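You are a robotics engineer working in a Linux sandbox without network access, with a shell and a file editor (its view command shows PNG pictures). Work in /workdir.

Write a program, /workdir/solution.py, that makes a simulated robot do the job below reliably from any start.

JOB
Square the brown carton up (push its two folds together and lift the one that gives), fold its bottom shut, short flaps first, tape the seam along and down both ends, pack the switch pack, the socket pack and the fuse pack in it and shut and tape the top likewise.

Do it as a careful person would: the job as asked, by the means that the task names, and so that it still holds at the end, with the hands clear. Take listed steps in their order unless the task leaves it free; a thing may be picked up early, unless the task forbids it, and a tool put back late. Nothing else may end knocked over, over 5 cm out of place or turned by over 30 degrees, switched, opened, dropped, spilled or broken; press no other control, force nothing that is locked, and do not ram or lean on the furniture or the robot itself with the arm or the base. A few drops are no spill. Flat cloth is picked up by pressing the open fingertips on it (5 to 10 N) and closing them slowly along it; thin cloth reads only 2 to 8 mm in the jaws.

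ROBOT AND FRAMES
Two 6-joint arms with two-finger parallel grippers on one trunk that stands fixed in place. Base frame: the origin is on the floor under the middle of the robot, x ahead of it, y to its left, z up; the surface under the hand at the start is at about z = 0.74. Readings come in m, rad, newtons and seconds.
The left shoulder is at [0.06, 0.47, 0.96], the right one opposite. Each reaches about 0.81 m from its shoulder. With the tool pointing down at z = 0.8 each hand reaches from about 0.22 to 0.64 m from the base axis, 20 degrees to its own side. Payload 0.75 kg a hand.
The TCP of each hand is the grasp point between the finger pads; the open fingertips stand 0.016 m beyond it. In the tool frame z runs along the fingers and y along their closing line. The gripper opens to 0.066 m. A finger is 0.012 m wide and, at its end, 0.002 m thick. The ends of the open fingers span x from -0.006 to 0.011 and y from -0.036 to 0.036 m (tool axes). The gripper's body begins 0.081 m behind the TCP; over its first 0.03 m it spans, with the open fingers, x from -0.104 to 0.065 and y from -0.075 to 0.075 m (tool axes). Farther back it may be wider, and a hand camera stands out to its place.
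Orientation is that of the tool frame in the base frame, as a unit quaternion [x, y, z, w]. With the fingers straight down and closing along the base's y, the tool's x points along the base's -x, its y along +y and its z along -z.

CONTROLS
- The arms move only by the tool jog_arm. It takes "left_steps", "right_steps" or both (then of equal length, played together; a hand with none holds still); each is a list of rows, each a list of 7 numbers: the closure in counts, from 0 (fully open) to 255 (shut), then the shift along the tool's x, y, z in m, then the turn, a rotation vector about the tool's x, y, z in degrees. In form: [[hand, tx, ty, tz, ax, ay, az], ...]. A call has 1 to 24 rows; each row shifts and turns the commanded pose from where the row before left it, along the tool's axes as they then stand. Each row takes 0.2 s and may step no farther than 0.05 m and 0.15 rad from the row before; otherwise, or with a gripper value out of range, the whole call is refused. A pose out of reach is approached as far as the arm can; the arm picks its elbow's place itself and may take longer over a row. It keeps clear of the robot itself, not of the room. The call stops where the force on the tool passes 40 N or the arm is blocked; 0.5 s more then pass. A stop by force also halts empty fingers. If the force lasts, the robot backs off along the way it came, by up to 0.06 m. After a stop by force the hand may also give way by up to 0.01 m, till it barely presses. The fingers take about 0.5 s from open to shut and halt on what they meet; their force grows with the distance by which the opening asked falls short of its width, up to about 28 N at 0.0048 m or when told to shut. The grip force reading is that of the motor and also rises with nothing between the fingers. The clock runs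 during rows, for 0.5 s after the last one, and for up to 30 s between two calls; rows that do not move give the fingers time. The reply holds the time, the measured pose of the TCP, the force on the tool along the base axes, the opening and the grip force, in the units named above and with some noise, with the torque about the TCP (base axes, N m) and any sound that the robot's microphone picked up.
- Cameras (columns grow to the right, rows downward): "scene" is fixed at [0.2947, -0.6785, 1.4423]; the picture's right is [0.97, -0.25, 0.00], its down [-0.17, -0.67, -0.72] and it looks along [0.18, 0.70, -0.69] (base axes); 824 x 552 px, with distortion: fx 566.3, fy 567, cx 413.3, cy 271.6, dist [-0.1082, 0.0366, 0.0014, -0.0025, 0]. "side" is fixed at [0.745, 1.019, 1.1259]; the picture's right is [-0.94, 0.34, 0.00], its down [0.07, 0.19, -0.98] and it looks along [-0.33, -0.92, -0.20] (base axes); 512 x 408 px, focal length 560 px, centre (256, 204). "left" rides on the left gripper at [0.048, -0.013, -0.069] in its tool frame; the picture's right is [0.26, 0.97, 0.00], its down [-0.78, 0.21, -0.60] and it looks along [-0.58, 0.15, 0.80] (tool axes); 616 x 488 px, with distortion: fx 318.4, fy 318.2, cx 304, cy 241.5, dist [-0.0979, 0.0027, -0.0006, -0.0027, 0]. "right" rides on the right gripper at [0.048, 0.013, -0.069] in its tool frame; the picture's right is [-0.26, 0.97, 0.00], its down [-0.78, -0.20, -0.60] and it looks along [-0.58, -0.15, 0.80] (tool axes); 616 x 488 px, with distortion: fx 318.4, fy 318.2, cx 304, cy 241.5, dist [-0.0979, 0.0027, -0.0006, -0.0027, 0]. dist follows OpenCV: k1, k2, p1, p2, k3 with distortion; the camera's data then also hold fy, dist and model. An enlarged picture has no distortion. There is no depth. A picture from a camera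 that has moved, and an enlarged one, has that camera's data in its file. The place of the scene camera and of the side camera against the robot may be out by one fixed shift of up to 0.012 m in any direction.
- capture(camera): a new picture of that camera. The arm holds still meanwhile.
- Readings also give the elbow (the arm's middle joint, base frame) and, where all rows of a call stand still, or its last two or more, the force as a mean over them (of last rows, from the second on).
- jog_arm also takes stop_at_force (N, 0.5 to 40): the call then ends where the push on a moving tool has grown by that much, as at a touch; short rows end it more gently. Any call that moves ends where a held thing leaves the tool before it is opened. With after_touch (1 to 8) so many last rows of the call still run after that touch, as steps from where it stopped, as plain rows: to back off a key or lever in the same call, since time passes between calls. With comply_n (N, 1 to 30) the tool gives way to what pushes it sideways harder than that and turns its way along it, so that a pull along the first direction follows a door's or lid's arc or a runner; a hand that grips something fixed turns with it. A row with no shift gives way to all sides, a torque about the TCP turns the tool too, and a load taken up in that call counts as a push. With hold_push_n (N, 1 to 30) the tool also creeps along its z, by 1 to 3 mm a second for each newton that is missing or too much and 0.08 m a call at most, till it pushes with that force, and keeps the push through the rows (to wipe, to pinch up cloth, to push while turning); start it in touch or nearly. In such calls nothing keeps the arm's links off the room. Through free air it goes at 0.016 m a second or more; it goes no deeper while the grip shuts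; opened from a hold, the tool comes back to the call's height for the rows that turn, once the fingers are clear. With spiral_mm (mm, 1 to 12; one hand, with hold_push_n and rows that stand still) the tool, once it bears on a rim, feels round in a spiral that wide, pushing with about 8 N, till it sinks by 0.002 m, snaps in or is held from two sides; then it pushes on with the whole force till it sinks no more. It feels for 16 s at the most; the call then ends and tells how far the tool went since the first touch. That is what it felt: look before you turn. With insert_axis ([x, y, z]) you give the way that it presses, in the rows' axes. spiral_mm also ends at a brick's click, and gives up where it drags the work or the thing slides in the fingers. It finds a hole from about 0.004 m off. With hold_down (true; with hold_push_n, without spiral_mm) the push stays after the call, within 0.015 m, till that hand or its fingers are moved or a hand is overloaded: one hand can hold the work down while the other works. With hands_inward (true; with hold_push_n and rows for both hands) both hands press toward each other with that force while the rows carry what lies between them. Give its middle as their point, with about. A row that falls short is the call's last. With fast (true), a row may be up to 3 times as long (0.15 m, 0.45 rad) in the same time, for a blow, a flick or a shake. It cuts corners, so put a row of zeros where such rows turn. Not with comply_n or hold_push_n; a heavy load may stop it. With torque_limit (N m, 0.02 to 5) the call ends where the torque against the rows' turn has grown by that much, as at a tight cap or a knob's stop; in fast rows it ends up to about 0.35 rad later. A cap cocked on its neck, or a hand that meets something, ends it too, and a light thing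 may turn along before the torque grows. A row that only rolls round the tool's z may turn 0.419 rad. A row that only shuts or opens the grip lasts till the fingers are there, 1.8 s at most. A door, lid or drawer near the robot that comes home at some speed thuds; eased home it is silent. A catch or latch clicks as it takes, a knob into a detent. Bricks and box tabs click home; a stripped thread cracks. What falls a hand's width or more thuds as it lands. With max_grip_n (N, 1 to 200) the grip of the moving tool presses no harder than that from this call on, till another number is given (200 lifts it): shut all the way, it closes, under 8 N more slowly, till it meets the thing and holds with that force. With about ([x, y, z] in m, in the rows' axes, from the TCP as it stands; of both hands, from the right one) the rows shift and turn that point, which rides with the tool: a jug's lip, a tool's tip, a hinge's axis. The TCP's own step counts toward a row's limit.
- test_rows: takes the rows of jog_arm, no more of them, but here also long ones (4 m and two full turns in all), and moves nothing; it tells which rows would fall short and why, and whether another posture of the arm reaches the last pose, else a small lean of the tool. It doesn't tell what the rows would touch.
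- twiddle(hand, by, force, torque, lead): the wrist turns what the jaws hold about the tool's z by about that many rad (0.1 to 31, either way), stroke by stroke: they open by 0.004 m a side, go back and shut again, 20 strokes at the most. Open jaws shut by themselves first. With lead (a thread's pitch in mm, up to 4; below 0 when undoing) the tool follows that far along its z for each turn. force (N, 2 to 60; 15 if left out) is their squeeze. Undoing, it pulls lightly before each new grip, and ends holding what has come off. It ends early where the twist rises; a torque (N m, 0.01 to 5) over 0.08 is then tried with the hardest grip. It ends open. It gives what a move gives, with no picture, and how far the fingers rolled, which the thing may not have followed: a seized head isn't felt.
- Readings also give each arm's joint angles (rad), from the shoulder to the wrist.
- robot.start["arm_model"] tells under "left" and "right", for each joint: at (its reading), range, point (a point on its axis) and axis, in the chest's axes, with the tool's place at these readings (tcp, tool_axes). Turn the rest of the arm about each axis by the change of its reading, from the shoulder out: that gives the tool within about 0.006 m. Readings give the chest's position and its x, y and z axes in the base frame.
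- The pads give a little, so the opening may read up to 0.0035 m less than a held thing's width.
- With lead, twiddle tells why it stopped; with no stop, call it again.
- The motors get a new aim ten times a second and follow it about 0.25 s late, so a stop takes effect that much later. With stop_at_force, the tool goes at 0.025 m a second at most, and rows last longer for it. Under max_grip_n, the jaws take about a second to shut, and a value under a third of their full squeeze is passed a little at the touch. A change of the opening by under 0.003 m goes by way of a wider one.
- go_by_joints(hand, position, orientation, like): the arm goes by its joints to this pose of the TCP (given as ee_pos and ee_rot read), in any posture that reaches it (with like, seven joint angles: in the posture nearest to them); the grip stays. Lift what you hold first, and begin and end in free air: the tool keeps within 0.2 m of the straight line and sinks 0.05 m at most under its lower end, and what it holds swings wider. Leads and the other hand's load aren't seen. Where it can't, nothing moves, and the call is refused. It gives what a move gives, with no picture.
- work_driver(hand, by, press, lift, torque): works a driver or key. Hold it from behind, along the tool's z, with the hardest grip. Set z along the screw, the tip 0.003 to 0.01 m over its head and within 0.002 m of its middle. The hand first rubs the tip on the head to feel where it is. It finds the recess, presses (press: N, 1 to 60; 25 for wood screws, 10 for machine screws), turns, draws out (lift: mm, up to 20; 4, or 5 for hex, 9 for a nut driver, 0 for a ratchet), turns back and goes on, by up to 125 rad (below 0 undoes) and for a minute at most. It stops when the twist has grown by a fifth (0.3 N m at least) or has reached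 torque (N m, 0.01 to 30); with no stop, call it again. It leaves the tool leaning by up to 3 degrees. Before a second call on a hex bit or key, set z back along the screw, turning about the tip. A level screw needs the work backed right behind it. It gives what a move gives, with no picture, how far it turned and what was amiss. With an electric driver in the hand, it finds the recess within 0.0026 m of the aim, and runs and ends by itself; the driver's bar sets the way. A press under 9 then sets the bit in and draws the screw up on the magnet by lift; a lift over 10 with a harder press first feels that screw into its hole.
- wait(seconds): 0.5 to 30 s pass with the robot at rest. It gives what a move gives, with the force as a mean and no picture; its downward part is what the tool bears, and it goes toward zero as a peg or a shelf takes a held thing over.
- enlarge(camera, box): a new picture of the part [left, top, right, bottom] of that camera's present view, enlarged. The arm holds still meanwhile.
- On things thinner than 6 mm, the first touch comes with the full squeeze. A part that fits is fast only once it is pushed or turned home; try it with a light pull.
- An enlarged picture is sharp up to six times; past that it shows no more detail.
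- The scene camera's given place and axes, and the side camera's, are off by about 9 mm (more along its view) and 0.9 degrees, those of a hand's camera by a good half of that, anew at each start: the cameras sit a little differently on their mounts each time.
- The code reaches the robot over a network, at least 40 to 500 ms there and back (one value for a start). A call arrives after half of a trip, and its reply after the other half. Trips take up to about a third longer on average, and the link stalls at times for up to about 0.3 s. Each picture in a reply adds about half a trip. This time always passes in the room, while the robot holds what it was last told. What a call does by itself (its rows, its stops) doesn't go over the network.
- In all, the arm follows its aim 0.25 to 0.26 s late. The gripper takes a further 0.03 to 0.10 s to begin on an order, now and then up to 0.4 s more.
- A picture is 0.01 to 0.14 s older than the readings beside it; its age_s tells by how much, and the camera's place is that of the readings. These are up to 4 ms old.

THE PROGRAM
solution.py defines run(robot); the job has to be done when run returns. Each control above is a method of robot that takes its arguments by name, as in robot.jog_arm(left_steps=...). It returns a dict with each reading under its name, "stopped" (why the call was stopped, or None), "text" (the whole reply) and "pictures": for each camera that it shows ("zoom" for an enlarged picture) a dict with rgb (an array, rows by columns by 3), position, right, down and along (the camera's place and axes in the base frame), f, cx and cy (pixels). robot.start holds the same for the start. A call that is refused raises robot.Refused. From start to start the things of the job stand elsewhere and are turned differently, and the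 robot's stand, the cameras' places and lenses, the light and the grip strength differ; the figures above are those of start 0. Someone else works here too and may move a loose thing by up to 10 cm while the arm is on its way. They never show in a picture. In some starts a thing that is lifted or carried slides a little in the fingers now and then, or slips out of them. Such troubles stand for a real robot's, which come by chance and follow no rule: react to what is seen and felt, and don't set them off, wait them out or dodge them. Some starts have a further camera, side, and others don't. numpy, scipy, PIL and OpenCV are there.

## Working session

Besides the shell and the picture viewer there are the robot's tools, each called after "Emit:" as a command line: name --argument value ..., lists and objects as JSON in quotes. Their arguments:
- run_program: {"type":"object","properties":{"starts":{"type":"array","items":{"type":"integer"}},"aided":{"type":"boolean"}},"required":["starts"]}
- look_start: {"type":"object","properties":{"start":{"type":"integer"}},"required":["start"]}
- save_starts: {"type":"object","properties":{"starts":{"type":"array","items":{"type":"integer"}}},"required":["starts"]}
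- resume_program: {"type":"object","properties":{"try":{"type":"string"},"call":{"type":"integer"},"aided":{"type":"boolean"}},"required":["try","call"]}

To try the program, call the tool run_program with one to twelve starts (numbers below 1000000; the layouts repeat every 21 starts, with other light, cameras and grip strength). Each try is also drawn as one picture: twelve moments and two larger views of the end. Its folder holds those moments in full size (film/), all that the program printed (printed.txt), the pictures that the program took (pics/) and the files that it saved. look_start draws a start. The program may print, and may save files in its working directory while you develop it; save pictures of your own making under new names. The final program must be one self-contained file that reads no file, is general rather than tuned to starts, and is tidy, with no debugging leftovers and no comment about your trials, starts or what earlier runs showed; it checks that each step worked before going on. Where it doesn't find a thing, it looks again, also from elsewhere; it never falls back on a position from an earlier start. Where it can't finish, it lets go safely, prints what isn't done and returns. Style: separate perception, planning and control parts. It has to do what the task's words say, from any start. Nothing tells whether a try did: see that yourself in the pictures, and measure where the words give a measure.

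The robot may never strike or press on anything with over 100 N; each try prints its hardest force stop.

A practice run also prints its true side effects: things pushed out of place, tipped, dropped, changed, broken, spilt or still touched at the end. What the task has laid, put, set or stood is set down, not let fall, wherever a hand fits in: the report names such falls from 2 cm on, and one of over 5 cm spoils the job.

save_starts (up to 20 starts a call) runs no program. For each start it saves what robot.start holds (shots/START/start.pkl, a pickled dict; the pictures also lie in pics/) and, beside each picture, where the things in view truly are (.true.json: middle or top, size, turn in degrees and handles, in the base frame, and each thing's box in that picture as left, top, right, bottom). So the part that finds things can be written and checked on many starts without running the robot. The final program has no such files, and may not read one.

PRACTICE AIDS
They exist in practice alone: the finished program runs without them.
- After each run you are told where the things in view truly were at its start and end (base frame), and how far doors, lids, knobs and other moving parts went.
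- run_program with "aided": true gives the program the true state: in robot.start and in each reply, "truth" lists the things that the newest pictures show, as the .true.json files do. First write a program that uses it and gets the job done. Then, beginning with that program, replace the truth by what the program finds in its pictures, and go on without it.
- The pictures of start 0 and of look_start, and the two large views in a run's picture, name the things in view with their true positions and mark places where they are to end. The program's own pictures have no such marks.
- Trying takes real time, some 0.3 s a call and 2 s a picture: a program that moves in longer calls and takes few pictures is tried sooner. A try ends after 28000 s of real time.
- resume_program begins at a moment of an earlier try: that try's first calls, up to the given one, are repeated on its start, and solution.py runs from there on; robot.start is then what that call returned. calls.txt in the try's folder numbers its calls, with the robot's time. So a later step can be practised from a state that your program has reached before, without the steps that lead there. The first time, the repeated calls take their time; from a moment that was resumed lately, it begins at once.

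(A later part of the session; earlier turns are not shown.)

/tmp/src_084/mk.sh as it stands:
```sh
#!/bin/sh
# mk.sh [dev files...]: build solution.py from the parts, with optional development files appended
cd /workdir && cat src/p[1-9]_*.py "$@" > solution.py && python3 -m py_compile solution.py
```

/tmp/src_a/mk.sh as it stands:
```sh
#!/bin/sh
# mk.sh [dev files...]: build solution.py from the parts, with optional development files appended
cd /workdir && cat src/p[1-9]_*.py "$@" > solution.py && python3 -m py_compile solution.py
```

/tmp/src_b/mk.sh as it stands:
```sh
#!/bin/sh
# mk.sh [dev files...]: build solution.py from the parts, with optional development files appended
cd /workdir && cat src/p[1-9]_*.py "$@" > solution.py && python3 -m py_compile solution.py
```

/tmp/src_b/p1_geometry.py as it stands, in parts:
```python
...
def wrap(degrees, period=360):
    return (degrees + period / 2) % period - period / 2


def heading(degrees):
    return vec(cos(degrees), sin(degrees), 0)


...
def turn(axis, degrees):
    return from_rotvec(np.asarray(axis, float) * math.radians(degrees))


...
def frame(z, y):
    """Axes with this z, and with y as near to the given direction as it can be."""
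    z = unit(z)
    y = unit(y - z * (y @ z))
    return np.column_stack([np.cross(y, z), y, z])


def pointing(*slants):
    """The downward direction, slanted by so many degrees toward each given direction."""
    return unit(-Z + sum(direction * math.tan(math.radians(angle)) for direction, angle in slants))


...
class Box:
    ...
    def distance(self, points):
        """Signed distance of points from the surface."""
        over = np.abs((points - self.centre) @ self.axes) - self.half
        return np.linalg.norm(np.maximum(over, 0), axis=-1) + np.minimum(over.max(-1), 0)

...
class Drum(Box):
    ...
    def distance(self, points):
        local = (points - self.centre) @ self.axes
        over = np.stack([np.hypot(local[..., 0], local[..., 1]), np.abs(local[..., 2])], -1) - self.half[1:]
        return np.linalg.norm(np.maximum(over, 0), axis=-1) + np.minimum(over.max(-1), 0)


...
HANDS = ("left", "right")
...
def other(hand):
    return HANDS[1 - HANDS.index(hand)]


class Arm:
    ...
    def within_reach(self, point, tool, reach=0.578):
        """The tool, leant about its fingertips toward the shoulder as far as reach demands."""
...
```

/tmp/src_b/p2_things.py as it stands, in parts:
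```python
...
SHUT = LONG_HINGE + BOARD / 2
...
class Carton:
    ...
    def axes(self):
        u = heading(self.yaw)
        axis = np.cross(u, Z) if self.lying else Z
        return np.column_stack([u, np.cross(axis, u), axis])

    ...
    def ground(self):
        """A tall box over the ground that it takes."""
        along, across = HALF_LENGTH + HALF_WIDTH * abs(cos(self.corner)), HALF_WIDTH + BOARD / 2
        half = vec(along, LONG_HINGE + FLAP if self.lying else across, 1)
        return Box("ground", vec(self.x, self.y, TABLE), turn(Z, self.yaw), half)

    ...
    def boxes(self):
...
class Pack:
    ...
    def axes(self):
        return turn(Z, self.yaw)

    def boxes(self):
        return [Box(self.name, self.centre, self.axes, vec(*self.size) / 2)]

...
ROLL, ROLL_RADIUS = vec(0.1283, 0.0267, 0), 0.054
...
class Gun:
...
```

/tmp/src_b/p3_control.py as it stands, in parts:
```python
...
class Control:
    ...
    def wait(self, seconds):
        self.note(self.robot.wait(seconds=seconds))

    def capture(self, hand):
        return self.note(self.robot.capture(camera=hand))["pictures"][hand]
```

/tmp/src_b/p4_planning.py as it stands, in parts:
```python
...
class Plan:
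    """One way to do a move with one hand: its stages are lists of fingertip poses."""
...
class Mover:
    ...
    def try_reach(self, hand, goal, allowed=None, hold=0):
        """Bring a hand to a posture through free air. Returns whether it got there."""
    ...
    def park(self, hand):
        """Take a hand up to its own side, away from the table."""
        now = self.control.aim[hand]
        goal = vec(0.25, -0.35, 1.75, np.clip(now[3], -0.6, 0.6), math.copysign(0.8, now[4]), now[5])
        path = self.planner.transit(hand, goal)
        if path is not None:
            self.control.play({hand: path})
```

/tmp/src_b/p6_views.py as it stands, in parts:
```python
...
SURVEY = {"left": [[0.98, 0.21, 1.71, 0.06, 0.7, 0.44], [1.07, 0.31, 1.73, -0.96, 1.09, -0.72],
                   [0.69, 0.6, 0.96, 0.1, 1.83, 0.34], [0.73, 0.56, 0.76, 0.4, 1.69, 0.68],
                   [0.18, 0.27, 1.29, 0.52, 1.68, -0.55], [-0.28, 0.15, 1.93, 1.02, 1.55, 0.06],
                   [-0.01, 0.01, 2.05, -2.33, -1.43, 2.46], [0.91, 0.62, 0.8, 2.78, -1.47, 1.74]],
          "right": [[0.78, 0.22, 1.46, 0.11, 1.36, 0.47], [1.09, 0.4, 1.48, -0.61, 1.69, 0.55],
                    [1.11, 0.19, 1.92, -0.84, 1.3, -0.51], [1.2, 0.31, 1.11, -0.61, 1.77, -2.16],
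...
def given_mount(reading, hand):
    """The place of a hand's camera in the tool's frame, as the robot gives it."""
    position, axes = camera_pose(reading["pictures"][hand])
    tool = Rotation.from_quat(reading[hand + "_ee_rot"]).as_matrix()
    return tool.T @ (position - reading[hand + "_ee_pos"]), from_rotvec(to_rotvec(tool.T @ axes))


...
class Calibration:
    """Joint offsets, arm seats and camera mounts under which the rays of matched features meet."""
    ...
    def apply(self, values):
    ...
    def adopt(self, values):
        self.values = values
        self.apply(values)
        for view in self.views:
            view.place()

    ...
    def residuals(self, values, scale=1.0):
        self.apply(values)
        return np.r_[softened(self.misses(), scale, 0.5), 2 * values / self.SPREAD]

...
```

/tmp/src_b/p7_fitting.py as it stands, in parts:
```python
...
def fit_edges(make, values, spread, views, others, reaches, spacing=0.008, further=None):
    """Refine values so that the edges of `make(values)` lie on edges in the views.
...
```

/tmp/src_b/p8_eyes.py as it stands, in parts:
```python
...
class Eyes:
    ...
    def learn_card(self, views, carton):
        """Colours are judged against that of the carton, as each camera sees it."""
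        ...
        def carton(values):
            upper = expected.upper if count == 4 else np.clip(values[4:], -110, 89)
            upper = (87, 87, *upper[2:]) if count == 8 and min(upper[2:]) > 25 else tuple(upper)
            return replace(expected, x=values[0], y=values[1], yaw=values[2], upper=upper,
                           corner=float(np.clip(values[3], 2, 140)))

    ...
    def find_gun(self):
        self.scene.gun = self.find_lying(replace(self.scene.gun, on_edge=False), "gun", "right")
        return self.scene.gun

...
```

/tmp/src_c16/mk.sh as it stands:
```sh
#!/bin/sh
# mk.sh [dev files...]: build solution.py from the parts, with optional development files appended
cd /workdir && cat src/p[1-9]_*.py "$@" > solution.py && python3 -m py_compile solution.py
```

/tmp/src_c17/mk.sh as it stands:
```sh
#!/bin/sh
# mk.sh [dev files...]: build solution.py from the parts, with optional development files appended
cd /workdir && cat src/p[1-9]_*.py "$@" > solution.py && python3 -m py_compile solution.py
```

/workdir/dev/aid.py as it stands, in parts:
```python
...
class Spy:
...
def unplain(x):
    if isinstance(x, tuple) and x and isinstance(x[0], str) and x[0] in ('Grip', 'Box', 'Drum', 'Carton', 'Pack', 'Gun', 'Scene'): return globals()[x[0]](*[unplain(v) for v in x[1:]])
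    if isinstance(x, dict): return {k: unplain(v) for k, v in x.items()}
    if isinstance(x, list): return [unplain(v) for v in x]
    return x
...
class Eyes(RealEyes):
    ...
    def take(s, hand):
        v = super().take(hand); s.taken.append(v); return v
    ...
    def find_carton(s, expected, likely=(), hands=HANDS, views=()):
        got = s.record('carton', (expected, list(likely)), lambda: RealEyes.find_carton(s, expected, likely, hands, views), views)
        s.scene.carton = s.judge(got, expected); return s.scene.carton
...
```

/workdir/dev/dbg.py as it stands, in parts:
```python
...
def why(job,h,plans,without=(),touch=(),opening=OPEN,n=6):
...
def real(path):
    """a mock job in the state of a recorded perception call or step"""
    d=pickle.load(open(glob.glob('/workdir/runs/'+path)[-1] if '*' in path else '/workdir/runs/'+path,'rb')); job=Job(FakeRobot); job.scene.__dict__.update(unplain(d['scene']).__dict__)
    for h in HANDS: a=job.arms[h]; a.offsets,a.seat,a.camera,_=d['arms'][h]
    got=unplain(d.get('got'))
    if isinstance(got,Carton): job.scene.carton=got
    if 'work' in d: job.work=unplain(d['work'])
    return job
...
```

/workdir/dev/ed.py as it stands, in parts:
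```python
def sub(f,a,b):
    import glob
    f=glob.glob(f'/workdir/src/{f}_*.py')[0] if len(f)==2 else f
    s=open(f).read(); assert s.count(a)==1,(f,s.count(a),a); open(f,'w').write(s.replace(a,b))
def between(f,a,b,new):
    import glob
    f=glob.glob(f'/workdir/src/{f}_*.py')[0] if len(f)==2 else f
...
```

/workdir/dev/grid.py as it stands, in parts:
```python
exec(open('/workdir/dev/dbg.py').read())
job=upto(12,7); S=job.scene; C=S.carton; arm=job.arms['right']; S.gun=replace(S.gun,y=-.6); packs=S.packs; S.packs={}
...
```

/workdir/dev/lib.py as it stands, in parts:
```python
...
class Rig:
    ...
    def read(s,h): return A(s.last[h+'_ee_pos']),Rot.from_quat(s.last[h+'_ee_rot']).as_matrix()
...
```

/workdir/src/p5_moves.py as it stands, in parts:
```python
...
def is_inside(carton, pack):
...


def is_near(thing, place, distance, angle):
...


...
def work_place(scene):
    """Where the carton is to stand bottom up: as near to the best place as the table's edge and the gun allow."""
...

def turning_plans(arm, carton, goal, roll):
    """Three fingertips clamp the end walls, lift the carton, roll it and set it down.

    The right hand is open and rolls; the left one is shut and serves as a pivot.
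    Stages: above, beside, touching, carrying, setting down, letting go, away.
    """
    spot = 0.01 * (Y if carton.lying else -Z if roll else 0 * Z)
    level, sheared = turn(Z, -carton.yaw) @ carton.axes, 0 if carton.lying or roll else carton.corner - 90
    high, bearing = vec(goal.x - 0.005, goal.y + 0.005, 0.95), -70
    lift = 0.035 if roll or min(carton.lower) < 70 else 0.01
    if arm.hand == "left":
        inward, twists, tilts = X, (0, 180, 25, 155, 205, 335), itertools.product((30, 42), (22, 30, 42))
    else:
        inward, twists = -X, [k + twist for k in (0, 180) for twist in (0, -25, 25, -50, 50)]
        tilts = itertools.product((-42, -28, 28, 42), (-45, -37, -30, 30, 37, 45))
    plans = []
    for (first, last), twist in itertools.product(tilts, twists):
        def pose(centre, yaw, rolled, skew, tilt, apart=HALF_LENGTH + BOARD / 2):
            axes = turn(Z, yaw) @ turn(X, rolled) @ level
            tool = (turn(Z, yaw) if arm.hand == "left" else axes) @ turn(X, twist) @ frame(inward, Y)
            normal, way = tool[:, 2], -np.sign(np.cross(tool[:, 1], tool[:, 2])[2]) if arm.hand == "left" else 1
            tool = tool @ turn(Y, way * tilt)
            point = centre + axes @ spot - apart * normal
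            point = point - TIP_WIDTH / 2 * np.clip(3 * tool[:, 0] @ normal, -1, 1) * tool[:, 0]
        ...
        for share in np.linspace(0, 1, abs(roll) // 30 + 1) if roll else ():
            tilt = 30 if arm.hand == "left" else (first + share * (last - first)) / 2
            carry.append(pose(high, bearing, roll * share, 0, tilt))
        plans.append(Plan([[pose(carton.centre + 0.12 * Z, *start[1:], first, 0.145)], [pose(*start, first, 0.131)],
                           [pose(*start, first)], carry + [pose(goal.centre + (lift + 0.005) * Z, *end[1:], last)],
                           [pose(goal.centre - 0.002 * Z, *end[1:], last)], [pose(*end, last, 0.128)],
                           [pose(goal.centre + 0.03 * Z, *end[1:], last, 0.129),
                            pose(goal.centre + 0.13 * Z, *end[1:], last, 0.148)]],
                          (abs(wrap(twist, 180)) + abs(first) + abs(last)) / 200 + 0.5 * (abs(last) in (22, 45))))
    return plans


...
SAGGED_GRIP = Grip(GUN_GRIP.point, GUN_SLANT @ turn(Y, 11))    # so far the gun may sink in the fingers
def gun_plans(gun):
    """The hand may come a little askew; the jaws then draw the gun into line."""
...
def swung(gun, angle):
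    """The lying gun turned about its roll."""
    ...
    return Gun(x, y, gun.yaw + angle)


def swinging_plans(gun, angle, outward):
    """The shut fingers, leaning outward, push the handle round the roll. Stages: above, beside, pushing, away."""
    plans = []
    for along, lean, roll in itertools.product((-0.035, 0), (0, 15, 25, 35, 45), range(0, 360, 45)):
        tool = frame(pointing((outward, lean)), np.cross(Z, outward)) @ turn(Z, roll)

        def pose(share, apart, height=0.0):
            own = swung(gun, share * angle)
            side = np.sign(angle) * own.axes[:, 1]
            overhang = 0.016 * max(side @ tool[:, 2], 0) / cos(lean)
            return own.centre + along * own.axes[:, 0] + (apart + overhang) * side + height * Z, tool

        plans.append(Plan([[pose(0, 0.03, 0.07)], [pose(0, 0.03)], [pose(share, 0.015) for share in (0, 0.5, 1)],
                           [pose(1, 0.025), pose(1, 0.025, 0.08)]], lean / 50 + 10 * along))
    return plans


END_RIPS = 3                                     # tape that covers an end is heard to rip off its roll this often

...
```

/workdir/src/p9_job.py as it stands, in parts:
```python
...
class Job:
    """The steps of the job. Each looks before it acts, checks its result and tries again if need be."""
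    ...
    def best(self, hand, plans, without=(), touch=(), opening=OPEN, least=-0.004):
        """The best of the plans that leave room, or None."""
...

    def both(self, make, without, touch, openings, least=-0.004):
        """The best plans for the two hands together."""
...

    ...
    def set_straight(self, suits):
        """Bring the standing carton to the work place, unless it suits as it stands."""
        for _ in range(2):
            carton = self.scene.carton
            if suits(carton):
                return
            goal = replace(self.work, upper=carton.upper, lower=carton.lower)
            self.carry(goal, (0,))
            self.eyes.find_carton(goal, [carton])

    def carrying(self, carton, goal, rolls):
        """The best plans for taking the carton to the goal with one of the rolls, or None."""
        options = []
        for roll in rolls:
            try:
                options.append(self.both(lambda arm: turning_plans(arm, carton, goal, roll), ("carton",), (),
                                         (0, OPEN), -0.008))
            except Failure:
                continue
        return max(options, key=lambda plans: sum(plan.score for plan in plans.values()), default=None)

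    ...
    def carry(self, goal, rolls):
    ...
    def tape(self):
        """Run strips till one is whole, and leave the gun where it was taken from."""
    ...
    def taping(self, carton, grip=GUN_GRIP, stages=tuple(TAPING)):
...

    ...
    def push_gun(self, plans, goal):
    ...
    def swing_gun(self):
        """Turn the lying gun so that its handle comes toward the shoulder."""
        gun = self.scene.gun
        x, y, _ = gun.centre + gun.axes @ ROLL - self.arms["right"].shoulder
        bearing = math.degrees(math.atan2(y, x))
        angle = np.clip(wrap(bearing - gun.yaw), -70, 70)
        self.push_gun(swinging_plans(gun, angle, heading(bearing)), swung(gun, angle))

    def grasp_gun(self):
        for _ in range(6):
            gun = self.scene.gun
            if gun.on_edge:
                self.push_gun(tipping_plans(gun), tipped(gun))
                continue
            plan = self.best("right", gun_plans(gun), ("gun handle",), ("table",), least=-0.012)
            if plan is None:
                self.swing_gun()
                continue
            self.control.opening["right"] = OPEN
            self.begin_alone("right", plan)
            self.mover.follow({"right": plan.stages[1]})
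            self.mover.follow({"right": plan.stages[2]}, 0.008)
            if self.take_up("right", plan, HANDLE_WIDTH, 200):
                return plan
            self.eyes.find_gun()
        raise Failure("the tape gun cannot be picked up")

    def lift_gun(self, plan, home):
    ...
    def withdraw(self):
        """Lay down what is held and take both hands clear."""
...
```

```bash
cd /workdir; python3 - <<'E'
exec(open('dev/ed.py').read())
between('p5','def swinging_plans(','END_RIPS = 3 ','''def swinging_plans(arm, gun, angle):
    """The shut fingers push the handle round the roll. Stages: above, beside, pushing, away."""
    plans = []
    for along, lean, roll in itertools.product((-0.035, 0, 0.025), (0, 15, 30), range(0, 360, 45)):
        def pose(share, apart, height=0.0):
            own = swung(gun, share * angle)
            spot, side = own.centre + along * own.axes[:, 0], np.sign(angle) * own.axes[:, 1]
            tool = arm.within_reach(spot + 0.045 * side, frame(pointing((-Y, lean)), X) @ turn(Z, roll))
            overhang = 0.016 * max(side @ tool[:, 2], 0) / -tool[2, 2]
            return spot + (apart + overhang) * side + height * Z, tool

        plans.append(Plan([[pose(0, 0.028, 0.06)], [pose(0, 0.028)], [pose(share, 0.015) for share in (0, 0.5, 1)],
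                           [pose(1, 0.025), pose(1, 0.025, 0.06)]], lean / 50 + 10 * along))
    return plans


''')
sub('p9','''        gun = self.scene.gun
        x, y, _ = gun.centre + gun.axes @ ROLL - self.arms["right"].shoulder
        bearing = math.degrees(math.atan2(y, x))
        angle = np.clip(wrap(bearing - gun.yaw), -70, 70)
        self.push_gun(swinging_plans(gun, angle, heading(bearing)), swung(gun, angle))
''','''        gun, arm = self.scene.gun, self.arms["right"]
        x, y, _ = gun.centre + gun.axes @ ROLL - arm.shoulder
        angle = np.clip(wrap(math.degrees(math.atan2(y, x)) + 12 - gun.yaw), -60, 60)
        self.push_gun(swinging_plans(arm, gun, angle), swung(gun, angle))
''')
sub('p9','''        options = []
        for roll in rolls:
            try:
                options.append(self.both(lambda arm: turning_plans(arm, carton, goal, roll), ("carton",), (),
''','''        options, packed = [], [name for name, pack in self.scene.packs.items() if is_inside(carton, pack)]
        for roll in rolls:
            try:
                options.append(self.both(lambda arm: turning_plans(arm, carton, goal, roll), ("carton", *packed), (),
''')
E
dev/go.sh TRUST=True; cat > /tmp/t1.py <<'E'
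exec(open('/workdir/dev/dbg.py').read())
np.set_printoptions(precision=3,suppress=True)
job=real('085_start77/state6.pkl'); arm=job.arms['right']
for g in (Gun(0.761,-0.502,73),Gun(0.75,-0.47,70),Gun(0.73,-0.45,75),Gun(0.65,-0.45,80),Gun(0.6,-0.3,-70),Gun(0.7,-0.35,150)):
    job.scene.gun=g; x, y, _ = g.centre + g.axes @ ROLL - arm.shoulder; a=np.clip(wrap(math.degrees(math.atan2(y, x)) + 12 - g.yaw), -60, 60)
    q=job.best("right", gun_plans(g), ("gun handle",), ("table",), least=-0.012)
    p=job.best("right", swinging_plans(arm,g,a), ("gun",), opening=0); print(g,bool(q),a,p and (p.cost,p.room,p.score,p.stages[1][0][1][:,2]))
    if not p: why(job,'right',swinging_plans(arm,g,a),("gun",),(),0,4)
    job.scene.gun=s=swung(g,a); print('  then',bool(job.best("right", gun_plans(s), ("gun handle",), ("table",), least=-0.012)))
job=real('084_start74/state11.pkl'); c0=job.scene.carton
c=replace(job.scene.carton,x=.448,y=-.027,yaw=-45); job.scene.carton=c; w=work_place(job.scene)
job.scene.packs={n:replace(p,x=p.x+c.x-c0.x,y=p.y+c.y-c0.y) for n,p in job.scene.packs.items()}
print([c.ground().distance(p.centre) for p in job.scene.packs.values()])
for dx in (0,.02,.035):
    goal=replace(w,x=w.x+dx,upper=c.upper,lower=c.lower); p=job.carrying(c,goal,(0,)); print(goal.x,goal.y,goal.yaw,p and [round(q.room,4) for q in p.values()], bool(job.taping(replace(goal,yaw=goal.yaw-2))), bool(job.taping(goal,SAGGED_GRIP,("round",))))
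E
time OMP_NUM_THREADS=1 python3 /tmp/t1.py; grep -n "scene.packs\|PACK_SIZES" src/p9_job.py src/p8_eyes.py src/p4_planning.py; sed -n '/def fold_top/,/^    def [a-z_]*(self, /p' src/p9_job.py | head -50; sed -n 88,125p src/p8_eyes.py
```

```text
Gun(x=0.761, y=-0.502, yaw=73, on_edge=False) False -53.13419250176938 (0.3, np.float64(0.0160124737148732), np.float64(1.7120584804989156), array([ 0.79 , -0.153, -0.594]))
  then True
Gun(x=0.75, y=-0.47, yaw=70, on_edge=False) False -47.63074116111221 (-0.050000000000000044, np.float64(0.019770253940159924), np.float64(2.4498344199011908), array([ 0.669, -0.19 , -0.718]))
  then True
Gun(x=0.73, y=-0.45, yaw=75, on_edge=False) False -50.446869254553064 (-0.35000000000000003, np.float64(0.0193985506049273), np.float64(3.02649451935987), array([ 0.596, -0.021, -0.803]))
  then True
Gun(x=0.65, y=-0.45, yaw=80, on_edge=False) False -53.55121561480905 (-0.35000000000000003, np.float64(0.021744901423276085), np.float64(3.2595779584701186), array([ 0.238, -0.008, -0.971]))
  then True
Gun(x=0.6, y=-0.3, yaw=-70, on_edge=False) True 60.0 (-0.35000000000000003, np.float64(0.02764040226117149), np.float64(3.305709214343436), array([ 0.146,  0.056, -0.988]))
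  then True
Gun(x=0.7, y=-0.35, yaw=150, on_edge=False) False -60.0 (-0.35000000000000003, np.float64(0.02336646689301574), np.float64(3.0696867955201372), array([ 0.592,  0.121, -0.797]))
  then True
[np.float64(-0.06534184025684142), np.float64(-0.06633061479180949), np.float64(-0.05101380322409167)]
0.44947378918039005 -0.09 -40.0 [np.float64(0.0344), np.float64(0.0288)] True True
0.46947378918039007 -0.09 -40.0 None True True
0.4844737891803901 -0.09 -40.0 None True True
src/p9_job.py:40:                *[(f"pack the {name}", lambda name=name: self.pack(name)) for name in PACK_SIZES],
src/p9_job.py:64:        plans = self.planner.rank(hand, plans, self.scene.boxes(("carton upper",)), touch=("carton", *PACK_SIZES))
src/p9_job.py:114:        for option in itertools.islice(self.slides(self.scene.packs[name], zone), 10):
src/p9_job.py:129:        slides = dict.fromkeys(self.scene.packs, 3)
src/p9_job.py:131:            far = {name: stretch(pack.centre, self.arms["left"].shoulder) for name, pack in self.scene.packs.items()}
src/p9_job.py:135:                      if pack_gap(self.scene.packs[name], zones[name]) < 0 or gather and far[name] > 0]
src/p9_job.py:239:        options, packed = [], [name for name, pack in self.scene.packs.items() if is_inside(carton, pack)]
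src/p9_job.py:306:                          ("carton", *PACK_SIZES), (0, 0), -0.012)
src/p9_job.py:323:        for name, pack in self.scene.packs.items():
src/p9_job.py:351:                          ("carton", *PACK_SIZES), (0, OPEN), -0.015)
src/p9_job.py:380:        scene, carton, packs, order = self.scene, self.scene.carton, self.scene.packs, list(PACK_SIZES)
src/p9_job.py:382:        scene.packs = {name: packs[name] for name in order[order.index(pack.name):]}
src/p9_job.py:384:        scene.carton, scene.packs = carton, packs
src/p9_job.py:389:        return self.best("left", plans, (pack.name,), (*PACK_SIZES, "table", "carton lower"), pack.size[1], -brushing)
src/p9_job.py:393:            pack = self.eyes.find_pack(self.scene.packs[name], nearer_hand(self.arms, self.scene.packs[name].centre))
src/p9_job.py:438:        del scene.packs[pack.name]
src/p9_job.py:454:            scene.packs[pack.name] = pack
src/p9_job.py:491:        return self.best("right", [taping_plan(carton, grip, stages)], ("carton", "gun", *PACK_SIZES), ("table",),
src/p8_eyes.py:78:                                   taken=Gun(*gun[1:]).boxes()) for name, size in PACK_SIZES.items()), gun]
src/p8_eyes.py:87:            self.scene.packs = {name: Pack(name, *place, PACK_SIZES[name]) for name, place in zip(PACK_SIZES, packs)}
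src/p8_eyes.py:118:        things = [box for thing in (*scene.packs.values(), scene.gun) for box in thing.boxes()]
src/p8_eyes.py:160:        others, glossy = self.obstacles(name), name in PACK_SIZES
src/p8_eyes.py:251:        self.scene.packs[expected.name] = expected
src/p8_eyes.py:252:        self.scene.packs[expected.name] = self.find_lying(expected, expected.name, hand)
src/p8_eyes.py:253:        return self.scene.packs[expected.name]
    def fold_top(self):
        """The packs keep the short flaps from being creased, so they are held till a long one lies on them."""
        flaps = self.scene.carton.upper
        for _ in range(5):
            if min(flaps[:2]) < 30 and max(flaps[2:]) > 8:
                flaps = self.swing(True, -34, -18, 6)
            if min(flaps[:2]) < 45:
                flaps = self.swing(False, 104, 60)
            if min(flaps[:2]) >= 30 and flaps[3] < 20:
                flaps = self.tuck()
            if min(flaps[:2]) >= 30 and flaps[3] >= 8:
                flaps = self.swing(True, 94, 53, 5, in_turn=True)
                if min(flaps[2:]) > 35:
                    return
        raise Failure("the top flaps do not stay folded")

    def tuck(self):
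        """Hold both short flaps down and draw the far long flap over them. Returns where the flaps come to rest."""
        carton, follow = self.scene.carton, self.mover.follow
        plans = self.both(lambda arm: tucking_plans(arm, carton), [f"carton upper flap {k}" for k in (0, 1, 3)],
                          ("carton", *PACK_SIZES), (0, OPEN), -0.015)
        self.begin(plans)
        follow(stage(plans, 1), 0.012)
        follow(stage(plans, 2), 0.006)
        for pose, (_, opening) in zip(plans["right"].stages[3], TUCKING):
            self.control.opening["right"] = opening
            follow({"right": [pose]}, 0.005, push={"right": -PRESSING * Z})
        self.control.wait(CREASING)
        self.control.opening["right"] = OPEN
        follow(stage(plans, 4), 0.012)
        return self.eyes.find_carton(replace(carton, upper=(84, 82, carton.upper[2], 24)), [carton]).upper

    # ---------------------------------------------------------------- packing

    def packing_plans(self, pack, brushing=0.008):
            return self.scene.boxes(without=("unseen", "platform", "leaflet", "beyond"))

        values, support = fit_edges(make, np.r_[calibration.values, np.array(found)[:, 1:].ravel()],
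                                    np.r_[Calibration.SPREAD, [0.02, 0.02, 5] * len(found)], views, [],
                                    reaches=(10, 6, 4, 2.5), spacing=0.012,
                                    further=lambda trial: calibration.residuals(trial[:count]))
        make(values)
        calibration.adopt(values[:count])
        self.scene.table = self.table_top(views)
        self.scene.fixtures = [leaflet_box(calibration.points()), self.scene.past_table(0.6, 0.09)]
        return support > 0.5

    def learn_card(self, views, carton):
        """Colours are judged against that of the carton, as each camera sees it."""
        points = np.array([[carton.at(along, carton.rise, height) for along in np.linspace(-0.14, 0.14, 15)]
                           for height in np.linspace(-0.1, 0.1, 11)])
        for hand in HANDS:
            seen = np.vstack([view.sample(view.rgb, view.project(points))[
                view.sample(view.free.astype(np.uint8), view.project(points)) > 0]
                for view in views if view.hand == hand])
            if len(seen) > 30:
                whole = seen[seen[:, 0] <= CLIPPED]
                red, blue = np.median(tones(whole), axis=0)[:2] if len(whole) > 30 else PLAIN_CARD[:2]
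                self.card[hand] = vec(red, blue, np.log(np.median(seen[:, 2]) + 6) - blue + red)

    def table_top(self, views):
        """The table top, out to where its colour first changes on the near side, the right and the left."""
        plane, scene = Plane(TABLE), self.scene
        wood, weight = plane.mean(views, self.maps(views, "table"))
        light = plane.mean(views, [tones(view.rgb)[..., 2] - self.card[view.hand][2] for view in views])[0]
        things = [box for thing in (*scene.packs.values(), scene.gun) for box in thing.boxes()]
        bare = (weight > 0.2) & (gap(plane.points[..., None, :], [*things, scene.carton.ground()]) > 0.015)
        corners = np.vstack([box.corners() for box in things])
        low, high = corners.min(0), corners.max(0)

        def edge(axis, sign, start):
            across = plane.points[..., 1 - axis]
            strip = bare & (across > low[1 - axis]) & (across < high[1 - axis])
real	0m10.911s
user	0m10.844s
sys	0m0.044s
```

```bash
cd /workdir; python3 - <<'E'
exec(open('dev/ed.py').read())
sub('p5','''        tilts = itertools.product((-42, -28, 28, 42), (-45, -37, -30, 30, 37, 45))
''','''        tilts = list(itertools.product((-42, -28, 28, 42), (-45, -37, -30, 30, 37, 45)))
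        tilts += [] if roll else [(-52, -52), (52, 52)]
''')
sub('p5','''                          (abs(wrap(twist, 180)) + abs(first) + abs(last)) / 200 + 0.5 * (abs(last) in (22, 45))))
''','''                          (abs(wrap(twist, 180)) + abs(first) + abs(last)) / 200 + AWKWARD_TILTS.get(abs(last), 0)))
''')
sub('p5','''def turning_plans(''','''AWKWARD_TILTS = {22: 0.5, 45: 0.5, 52: 2}        # what it costs a plan to clamp with the fingers at such an angle


def turning_plans(''')
sub('p9','''            goal = replace(self.work, upper=carton.upper, lower=carton.lower)
            self.carry(goal, (0,))
''','''            goals = [replace(self.work, x=self.work.x - nearer, upper=carton.upper, lower=carton.lower)
                     for nearer in (0, 0.01, 0.02)]
            goal = next((goal for goal in goals if self.carrying(carton, goal, (0,))), goals[0])
            self.work = replace(self.work, x=goal.x)
            self.carry(goal, (0,))
''')
E
dev/go.sh TRUST=True; cat > /tmp/t1.py <<'E'
exec(open('/workdir/dev/dbg.py').read())
np.set_printoptions(precision=3,suppress=True)
job=real('084_start74/state11.pkl'); c0=job.scene.carton; w=work_place(job.scene)
for x,y,yaw in ((.448,-.027,-45),(.46,-.02,-45),(.47,-.02,-42),(.448,-.027,-50)):
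  c=replace(c0,x=x,y=y,yaw=yaw); job.scene.carton=c; job.scene.packs={}
  for dx in (0,.02,.035):
    goal=replace(w,x=w.x+dx,upper=c.upper,lower=c.lower); p=job.carrying(c,goal,(0,)); print((x,y,yaw),round(goal.x,3),p and [(round(float(q.room),4),round(q.cost,2)) for q in p.values()])
E
time OMP_NUM_THREADS=1 python3 /tmp/t1.py; grep -n -B4 -A3 "^AWKWARD" src/p5_moves.py; head -40 dev/aid.py; grep -n "def __init__" -A12 src/p8_eyes.py src/p9_job.py
```

```text
(0.448, -0.027, -45) 0.449 [(0.0344, 0.3), (0.0288, 1.06)]
(0.448, -0.027, -45) 0.469 [(0.0344, 0.3), (0.0299, 2.65)]
(0.448, -0.027, -45) 0.484 [(0.0344, 0.3), (0.0298, 2.65)]
(0.46, -0.02, -45) 0.449 [(0.0344, 0.3), (0.0299, 2.65)]
(0.46, -0.02, -45) 0.469 [(0.0344, 0.3), (0.0299, 2.65)]
(0.46, -0.02, -45) 0.484 [(0.0344, 0.3), (0.0298, 2.65)]
(0.47, -0.02, -42) 0.449 [(0.0344, 0.3), (0.0024, 2.77)]
(0.47, -0.02, -42) 0.469 [(0.0344, 0.3), (-0.0041, 2.77)]
(0.47, -0.02, -42) 0.484 [(0.0344, 0.3), (-0.0061, 2.77)]
(0.448, -0.027, -50) 0.449 [(0.0344, 0.3), (0.0288, 1.06)]
(0.448, -0.027, -50) 0.469 [(0.0344, 0.3), (0.0299, 2.65)]
(0.448, -0.027, -50) 0.484 [(0.0344, 0.3), (0.0298, 2.65)]
211-                           [pose(105, past, up) for past, up in ends]], abs(aside) / 40))
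212-    return plans
213-
214-
215:AWKWARD_TILTS = {22: 0.5, 45: 0.5, 52: 2}        # what it costs a plan to clamp with the fingers at such an angle
216-
217-
218-def turning_plans(arm, carton, goal, roll):


# ---------------------------------------------------------------- development shim
import pickle, sys, time, traceback, base64, zlib
np.set_printoptions(precision=3, suppress=True, linewidth=200)
RESUME = None
LAST = 99
EXPERIMENT = None
TRUST = False
JOINTS = []
USUAL = []
LOG = open('log.txt', 'w')
def log(*a, show=False):
    print(*a, file=LOG, flush=True)
    if show: print(*a)
def f3(v, k=1000): return '(' + ' '.join('%.0f' % (k * x) for x in v) + ')'
class Spy:
    def __init__(s, robot):
        s.robot, s.start, s.Refused, s.n, s.truth, s.job = robot, robot.start, robot.Refused, 0, {}, None
        s.keep(robot.start)
    def keep(s, r):
        t = r.get('truth')
        if t:
            for x in (t['things'] if isinstance(t, dict) else t): s.truth[x['name']] = {**x, 'n': s.n}
    def __getattr__(s, name):
        def call(**k):
            try: r = getattr(s.robot, name)(**k)
            except s.Refused as e:
                log('   refused', name, str(e)[:150]); raise
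            s.n += 1; s.keep(r)
            names = [f.name + ':%d' % f.lineno if i == 0 else f.name for i, f in enumerate([f for f in traceback.extract_stack()[::-1] if hasattr(Job, f.name) or hasattr(Eyes, f.name)][:2])]
            o = '%d t%.0f %s %s' % (s.n, r.get('time', 0), name[:4], '<'.join(names))
            if 'left_ee_pos' in r and name != 'capture':
                c = s.job.control; keep = c.reading; c.reading = r
                for h in HANDS:
                    if h + '_steps' in k or k.get('hand') == h or name == 'wait':
                        JOINTS.append((h, c.measured(h), c.command[h], r[h + '_contact_force'], r[h + '_ft_torque'], s.n))
                        o += ' %s%d%s F%s w%.0f' % (h[0].upper(), len(k.get(h + '_steps', [])), f3(c.pose(h)[0]), f3(r[h + '_contact_force'], 1), 1000 * r[h + '_grip_width'])
                c.reading = keep
                if 'right wall' in ' '.join(s.truth): o += ' | ' + brief(s)
src/p8_eyes.py:34:    def __init__(self, control, mover, scene):
src/p8_eyes.py-35-        self.control, self.mover, self.planner, self.scene = control, mover, mover.planner, scene
src/p8_eyes.py-36-        self.mounts = {hand: given_mount(control.reading, hand) for hand in HANDS}
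src/p8_eyes.py-37-        self.card = {hand: PLAIN_CARD for hand in HANDS}
src/p8_eyes.py-38-        for hand in HANDS:
src/p8_eyes.py-39-            control.arms[hand].camera = self.mounts[hand]
src/p8_eyes.py-40-
src/p8_eyes.py-41-    def take(self, hand):
src/p8_eyes.py-42-        control = self.control
src/p8_eyes.py-43-        return View(control.capture(hand), hand, self.mounts[hand], control.arms,
src/p8_eyes.py-44-                    {own: control.measured(own) for own in HANDS}, {own: control.width(own) for own in HANDS})
src/p8_eyes.py-45-
src/p8_eyes.py-46-    def maps(self, views, colour):
--
src/p9_job.py:23:    def __init__(self, robot):
src/p9_job.py-24-        self.scene, self.control = Scene(), Control(robot)
src/p9_job.py-25-        self.arms, self.planner = self.control.arms, Planner(self.control, self.scene)
src/p9_job.py-26-        self.mover = Mover(self.control, self.planner)
src/p9_job.py-27-        self.eyes = Eyes(self.control, self.mover, self.scene)
src/p9_job.py-28-        self.work = WORK
src/p9_job.py-29-        self.way_off = None                      # by which the left hand leaves the carton, while it holds it
src/p9_job.py-30-        self.set_down = None                     # lays down what a hand holds, if one does
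src/p9_job.py-31-
src/p9_job.py-32-    def steps(self):
src/p9_job.py-33-        return [("look the table over", self.eyes.survey),
src/p9_job.py-34-                ("square the carton up", self.square),
src/p9_job.py-35-                ("stand the carton bottom up", lambda: self.turn_over(-90)),
real	0m27.912s
user	0m27.826s
sys	0m0.040s
```

```bash
cd /workdir; sed -n '/^class Control/,/def take_over/p' src/p3_control.py | head -30; grep -n "def given_mount" -A5 src/p6_views.py; python3 - <<'E'
import base64,zlib
S={k:base64.b64encode(zlib.compress(open(f'runs/{p}.pkl','rb').read())) for k,p in (('gun','085_start77/state5'),('top','084_start74/state11'))}
open('/tmp/late.py','w').write('STATES=%r\n'%S+'''
TRUST=True
def run(robot):
    global given_mount
    spy = Spy(robot); mounts = {h: given_mount(robot.capture(camera=h), h) for h in HANDS}; given_mount = lambda r, h: mounts[h]
    spy.start = robot.wait(seconds=0.5); case = 'gun' if spy.start['time'] < 700 else 'top'
    st = pickle.loads(zlib.decompress(base64.b64decode(STATES[case])))
    job = spy.job = Job(spy); S, eyes = job.scene, job.eyes
    S.__dict__.update(unplain(st['scene']).__dict__); job.work = unplain(st['work'])
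    if case == 'gun': S.carton, S.gun, S.packs = replace(S.carton, x=.372, y=-.075), Gun(.761, -.502, 73), {}
    else:
        c0 = S.carton; S.carton = replace(S.carton, x=.448, y=-.027, yaw=-45)
        S.packs = {n: replace(p, x=p.x + .448 - c0.x, y=p.y - .027 - c0.y) for n, p in S.packs.items()}
    try:
        views = []
        for hand in HANDS:
            job.mover.park(other(hand))
            for posture in SURVEY[hand]:
                if job.mover.try_reach(hand, np.array(posture), hold=2): views.append(eyes.take(hand))
        cal = Calibration(views, eyes.mounts); n = len(cal.values); c = S.carton
        class Top:
            rise = 0
            at = staticmethod(lambda a, _, h: c.at(a * .55, np.sign(h + 1e-4) * (.032 + abs(h) * .1), SHUT))
        eyes.learn_card(views, Top)
        def make(v):
            cal.apply(v[:n]); S.carton = replace(c, x=v[n], y=v[n + 1], yaw=v[n + 2]); S.gun = Gun(*v[n + 3:])
            return S.carton.boxes() + S.gun.boxes()
        v, support = fit_edges(make, np.r_[cal.values, c.x, c.y, c.yaw, S.gun.x, S.gun.y, S.gun.yaw], np.r_[Calibration.SPREAD, [.02, .02, 5] * 2], views, [],
                               reaches=(14, 10, 6, 4, 2.5), spacing=0.012, further=lambda t: cal.residuals(t[:n]))
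        make(v); cal.adopt(v[:n]); print(len(views), 'views', support, S.carton, S.gun, eyes.card)
        if case == 'gun':
            home = Gun(.54, -.434, 6); push = job.push_gun
            def told(*a): push(*a); print('pushed', a[1], '->', S.gun)
            job.push_gun = told
            for _ in range(3):
                gun = eyes.find_gun(); print(gun)
                if is_near(gun, home, .03, 18): break
                job.lift_gun(job.grasp_gun(), home); job.set_down()
        else:
            flank = job.flank
            def told(*a):
                p = flank(*a); print('carry', S.carton.x, S.carton.y, S.carton.yaw, '->', a[0].x, a[0].y, [q.cost for q in p.values()]); return p
            job.flank = told; AWKWARD_TILTS[52] = -2
            eyes.find_carton(S.carton); job.tape(); print('taped', S.carton)
    except Exception as e:
        print('TROUBLE', repr(e), [(f.name, f.lineno) for f in traceback.extract_tb(e.__traceback__)])
    job.withdraw()
''')
E
src/mk.sh dev/aid.py /tmp/late.py
```

```text
class Control:
    """Plays joint paths as jog rows, with friction, gravity and the wanted push fed forward."""

    def __init__(self, robot):
        self.robot = robot
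        self.arms = {hand: Arm(hand) for hand in HANDS}
        self.reading = robot.start
        self.sounds = []
        self.aim, self.command, self.trend, self.push = {}, {}, {}, {}
        self.opening = {hand: OPEN for hand in HANDS}
        self.adrift = set(HANDS)                 # hands whose commanded pose is not known exactly
        for hand in HANDS:
            self.take_over(hand)

    def note(self, reply):
        if "left_ee_pos" in reply:
            self.reading = reply
        for line in reply.get("text", "").splitlines():
            if "heard:" in line:
                self.sounds += [sound.strip() for sound in line.split("heard:")[1].split(",")]
        return reply

    def measured(self, hand):
        """Joint angles now; they are worked out from the tool's pose, which is read more finely."""
        read = np.delete(self.reading[hand + "_joint angles"], 2)
        tool = Rotation.from_quat(self.reading[hand + "_ee_rot"]).as_matrix()
        fine = self.arms[hand].read_joints(np.array(self.reading[hand + "_ee_pos"]), tool, read[4] < 0)
        return fine if np.abs(fine - read).max() < 0.015 else read

    def take_over(self, hand):
26:def given_mount(reading, hand):
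27-    """The place of a hand's camera in the tool's frame, as the robot gives it."""
28-    position, axes = camera_pose(reading["pictures"][hand])
29-    tool = Rotation.from_quat(reading[hand + "_ee_rot"]).as_matrix()
30-    return tool.T @ (position - reading[hand + "_ee_pos"]), from_rotvec(to_rotvec(tool.T @ axes))
31-
```

Emit:
resume_program --try "087_start98" --call 222

```text
start 98: the program crashed; ended at 496 s after 1 calls; force stops 0; side effects: none; picture: runs/088_start98/film.png
truly, at the start (base frame, m): brown carton middle [0.422, -0.093, 0.742], turned -86.0 degrees; switch pack middle [0.364, 0.114, 0.757], turned -40.0 degrees; brown carton inside top [0.378, -0.096, 0.818], turned -86.0 degrees; socket pack middle [0.512, 0.14, 0.759], turned 134.0 degrees; fuse pack middle [0.654, 0.108, 0.757], turned -80.0 degrees; brown carton back bottom flap middle [0.344, -0.249, 0.751], turned to 0.0 degrees (shut 90.0, open 0.0); brown carton back wall middle [0.433, -0.243, 0.751], turned to 178.0 degrees (shut 90.0, open 0.0); brown carton right bottom flap middle [0.351, -0.284, 0.744], turned to -0.0 degrees (shut 90.0, open 0.0); brown carton right wall middle [0.436, -0.278, 0.744], turned to 2.0 degrees (shut 90.0, open 0.0); brown carton front bottom flap middle [0.334, -0.1, 0.742], turned to 0.0 degrees (shut 90.0, open 0.0); brown carton left bottom flap middle [0.335, -0.064, 0.748], turned to 0.0 degrees (shut 90.0, open 0.0); brown carton left wall middle [0.42, -0.058, 0.748], turned to 2.0 degrees (shut 90.0, open 0.0); brown carton back top flap middle [0.522, -0.236, 0.751], turned to 0.0 degrees (shut 90.0, open 0.0); brown carton right top flap middle [0.52, -0.272, 0.744], turned to -0.0 degrees (shut 90.0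, open 0.0); brown carton front top flap middle [0.511, -0.087, 0.742], turned to 0.0 degrees (shut 90.0, open 0.0); brown carton left top flap middle [0.505, -0.052, 0.748], turned to 0.0 degrees (shut 90.0, open 0.0)
truly, at the end (base frame, m): brown carton middle [0.33, -0.139, 0.866], turned -33.0 degrees; switch pack middle [0.341, 0.168, 0.757], turned -122.0 degrees; brown carton inside top [0.372, -0.075, 0.911], turned -33.0 degrees; socket pack middle [0.512, 0.14, 0.759], turned 134.0 degrees; fuse pack middle [0.58, 0.184, 0.757], turned -50.0 degrees
truly, parts that move: brown carton back bottom flap turns from 90 (shut) to 0 (open) degrees: 0 at the start, -1.6 to 90.3 on the way, 90.2 at the end; brown carton back wall turns from 90 (shut) to 0 (open) degrees: 178 at the start, 45 to 178 on the way, 91.5 at the end; brown carton right bottom flap turns from 90 (shut) to 0 (open) degrees: -0 at the start, -0 to 149.3 on the way, 89.9 at the end; brown carton right wall turns from 90 (shut) to 0 (open) degrees: 2 at the start, 2 to 135 on the way, 88.5 at the end; brown carton front bottom flap turns from 90 (shut) to 0 (open) degrees: 0 at the start, -1.5 to 90.3 on the way, 90.2 at the end; brown carton left bottom flap turns from 90 (shut) to 0 (open) degrees: 0 at the start, 0 to 150.2 on the way, 90.2 at the end; brown carton left wall turns from 90 (shut) to 0 (open) degrees: 2 at the start, 2 to 135 on the way, 88.5 at the end; brown carton back top flap turns from 90 (shut) to 0 (open) degrees: 0 at the start, -2.6 to 3.3 on the way, -0.3 at the end
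Traceback (most recent call last):
  File "solution.py", line 2977, in run
    spy = Spy(robot); mounts = {h: given_mount(robot.capture(camera=h), h) for h in HANDS}; given_mount = lambda r, h: mounts[h]
                                   ~~~~~~~~~~~^^^^^^^^^^^^^^^^^^^^^^^^^^^^
  File "solution.py", line 1519, in given_mount
    tool = Rotation.from_quat(reading[hand + "_ee_rot"]).as_matrix()
                              ~~~~~~~^^^^^^^^^^^^^^^^^^
KeyError: 'left_ee_rot'
```

```bash
cd /workdir; sed -i 's/given_mount(robot.capture(camera=h), h)/given_mount({**robot.wait(seconds=1), **robot.capture(camera=h)}, h)/; s/x=.372, y=-.075)/x=.372, y=-.075, yaw=-33)/' /tmp/late.py; src/mk.sh dev/aid.py /tmp/late.py
```

```text
(no output)
```

Emit:
resume_program --try "087_start98" --call 222

```text
start 98: the program ran to its end; ended at 687 s after 78 calls; force stops 0; side effects: none; picture: runs/089_start98/film.png
truly, at the start (base frame, m): brown carton middle [0.422, -0.093, 0.742], turned -86.0 degrees; switch pack middle [0.364, 0.114, 0.757], turned -40.0 degrees; brown carton inside top [0.378, -0.096, 0.818], turned -86.0 degrees; socket pack middle [0.512, 0.14, 0.759], turned 134.0 degrees; fuse pack middle [0.654, 0.108, 0.757], turned -80.0 degrees; brown carton back bottom flap middle [0.344, -0.249, 0.751], turned to 0.0 degrees (shut 90.0, open 0.0); brown carton back wall middle [0.433, -0.243, 0.751], turned to 178.0 degrees (shut 90.0, open 0.0); brown carton right bottom flap middle [0.351, -0.284, 0.744], turned to -0.0 degrees (shut 90.0, open 0.0); brown carton right wall middle [0.436, -0.278, 0.744], turned to 2.0 degrees (shut 90.0, open 0.0); brown carton front bottom flap middle [0.334, -0.1, 0.742], turned to 0.0 degrees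 (shut 90.0, open 0.0); brown carton left bottom flap middle [0.335, -0.064, 0.748], turned to 0.0 degrees (shut 90.0, open 0.0); brown carton left wall middle [0.42, -0.058, 0.748], turned to 2.0 degrees (shut 90.0, open 0.0); brown carton back top flap middle [0.522, -0.236, 0.751], turned to 0.0 degrees (shut 90.0, open 0.0); brown carton right top flap middle [0.52, -0.272, 0.744], turned to -0.0 degrees (shut 90.0, open 0.0); brown carton front top flap middle [0.511, -0.087, 0.742], turned to 0.0 degrees (shut 90.0, open 0.0); brown carton left top flap middle [0.505, -0.052, 0.748], turned to 0.0 degrees (shut 90.0, open 0.0)
truly, at the end (base frame, m): brown carton middle [0.33, -0.139, 0.866], turned -33.0 degrees; switch pack middle [0.341, 0.168, 0.757], turned -122.0 degrees; brown carton inside top [0.372, -0.075, 0.911], turned -33.0 degrees; socket pack middle [0.512, 0.14, 0.759], turned 134.0 degrees; fuse pack middle [0.58, 0.184, 0.757], turned -50.0 degrees
truly, parts that move: brown carton back bottom flap turns from 90 (shut) to 0 (open) degrees: 0 at the start, 0 to 90.2 on the way, 90.2 at the end; brown carton back wall turns from 90 (shut) to 0 (open) degrees: 178 at the start, 91.5 to 178 on the way, 91.5 at the end; brown carton right bottom flap turns from 90 (shut) to 0 (open) degrees: -0 at the start, -0 to 89.9 on the way, 89.9 at the end; brown carton right wall turns from 90 (shut) to 0 (open) degrees: 2 at the start, 2 to 88.5 on the way, 88.5 at the end; brown carton front bottom flap turns from 90 (shut) to 0 (open) degrees: 0 at the start, 0 to 90.2 on the way, 90.2 at the end; brown carton left bottom flap turns from 90 (shut) to 0 (open) degrees: 0 at the start, 0 to 90.2 on the way, 90.2 at the end; brown carton left wall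 turns from 90 (shut) to 0 (open) degrees: 2 at the start, 2 to 88.5 on the way, 88.5 at the end; brown carton back top flap turns from 90 (shut) to 0 (open) degrees: 0 at the start, -0.3 to 0 on the way, -0.3 at the end
16 views 0.8042059463379261 Carton(x=np.float64(0.37402449006342303), y=np.float64(-0.07583740167689676), yaw=np.float64(-33.35429429202124), lying=False, corner=89.07263929153584, upper=(90.0, 90.0, 90.0, 90.0), lower=(0.0, 0.0, 0.0, 0.0)) Gun(x=np.float64(0.7637294735753355), y=np.float64(-0.49619820548898025), yaw=np.float64(73.51052085311015), on_edge=False) {'left': array([ 0.207, -0.359,  5.378]), 'right': array([ 0.226, -0.387,  5.091])}
Gun(x=np.float64(0.7627640970565339), y=np.float64(-0.49556130033694906), yaw=np.float64(72.73570896188662), on_edge=False)
pushed Gun(x=np.float64(0.664325912712763), y=np.float64(-0.434750967434195), yaw=np.float64(20.341161512099205), on_edge=False) -> Gun(x=np.float64(0.6707345127172324), y=np.float64(-0.4290705415953336), yaw=np.float64(6.064700962471226), on_edge=False)
Gun(x=np.float64(0.5439650342200227), y=np.float64(-0.4391008656062701), yaw=np.float64(14.084133181142034), on_edge=False)
```

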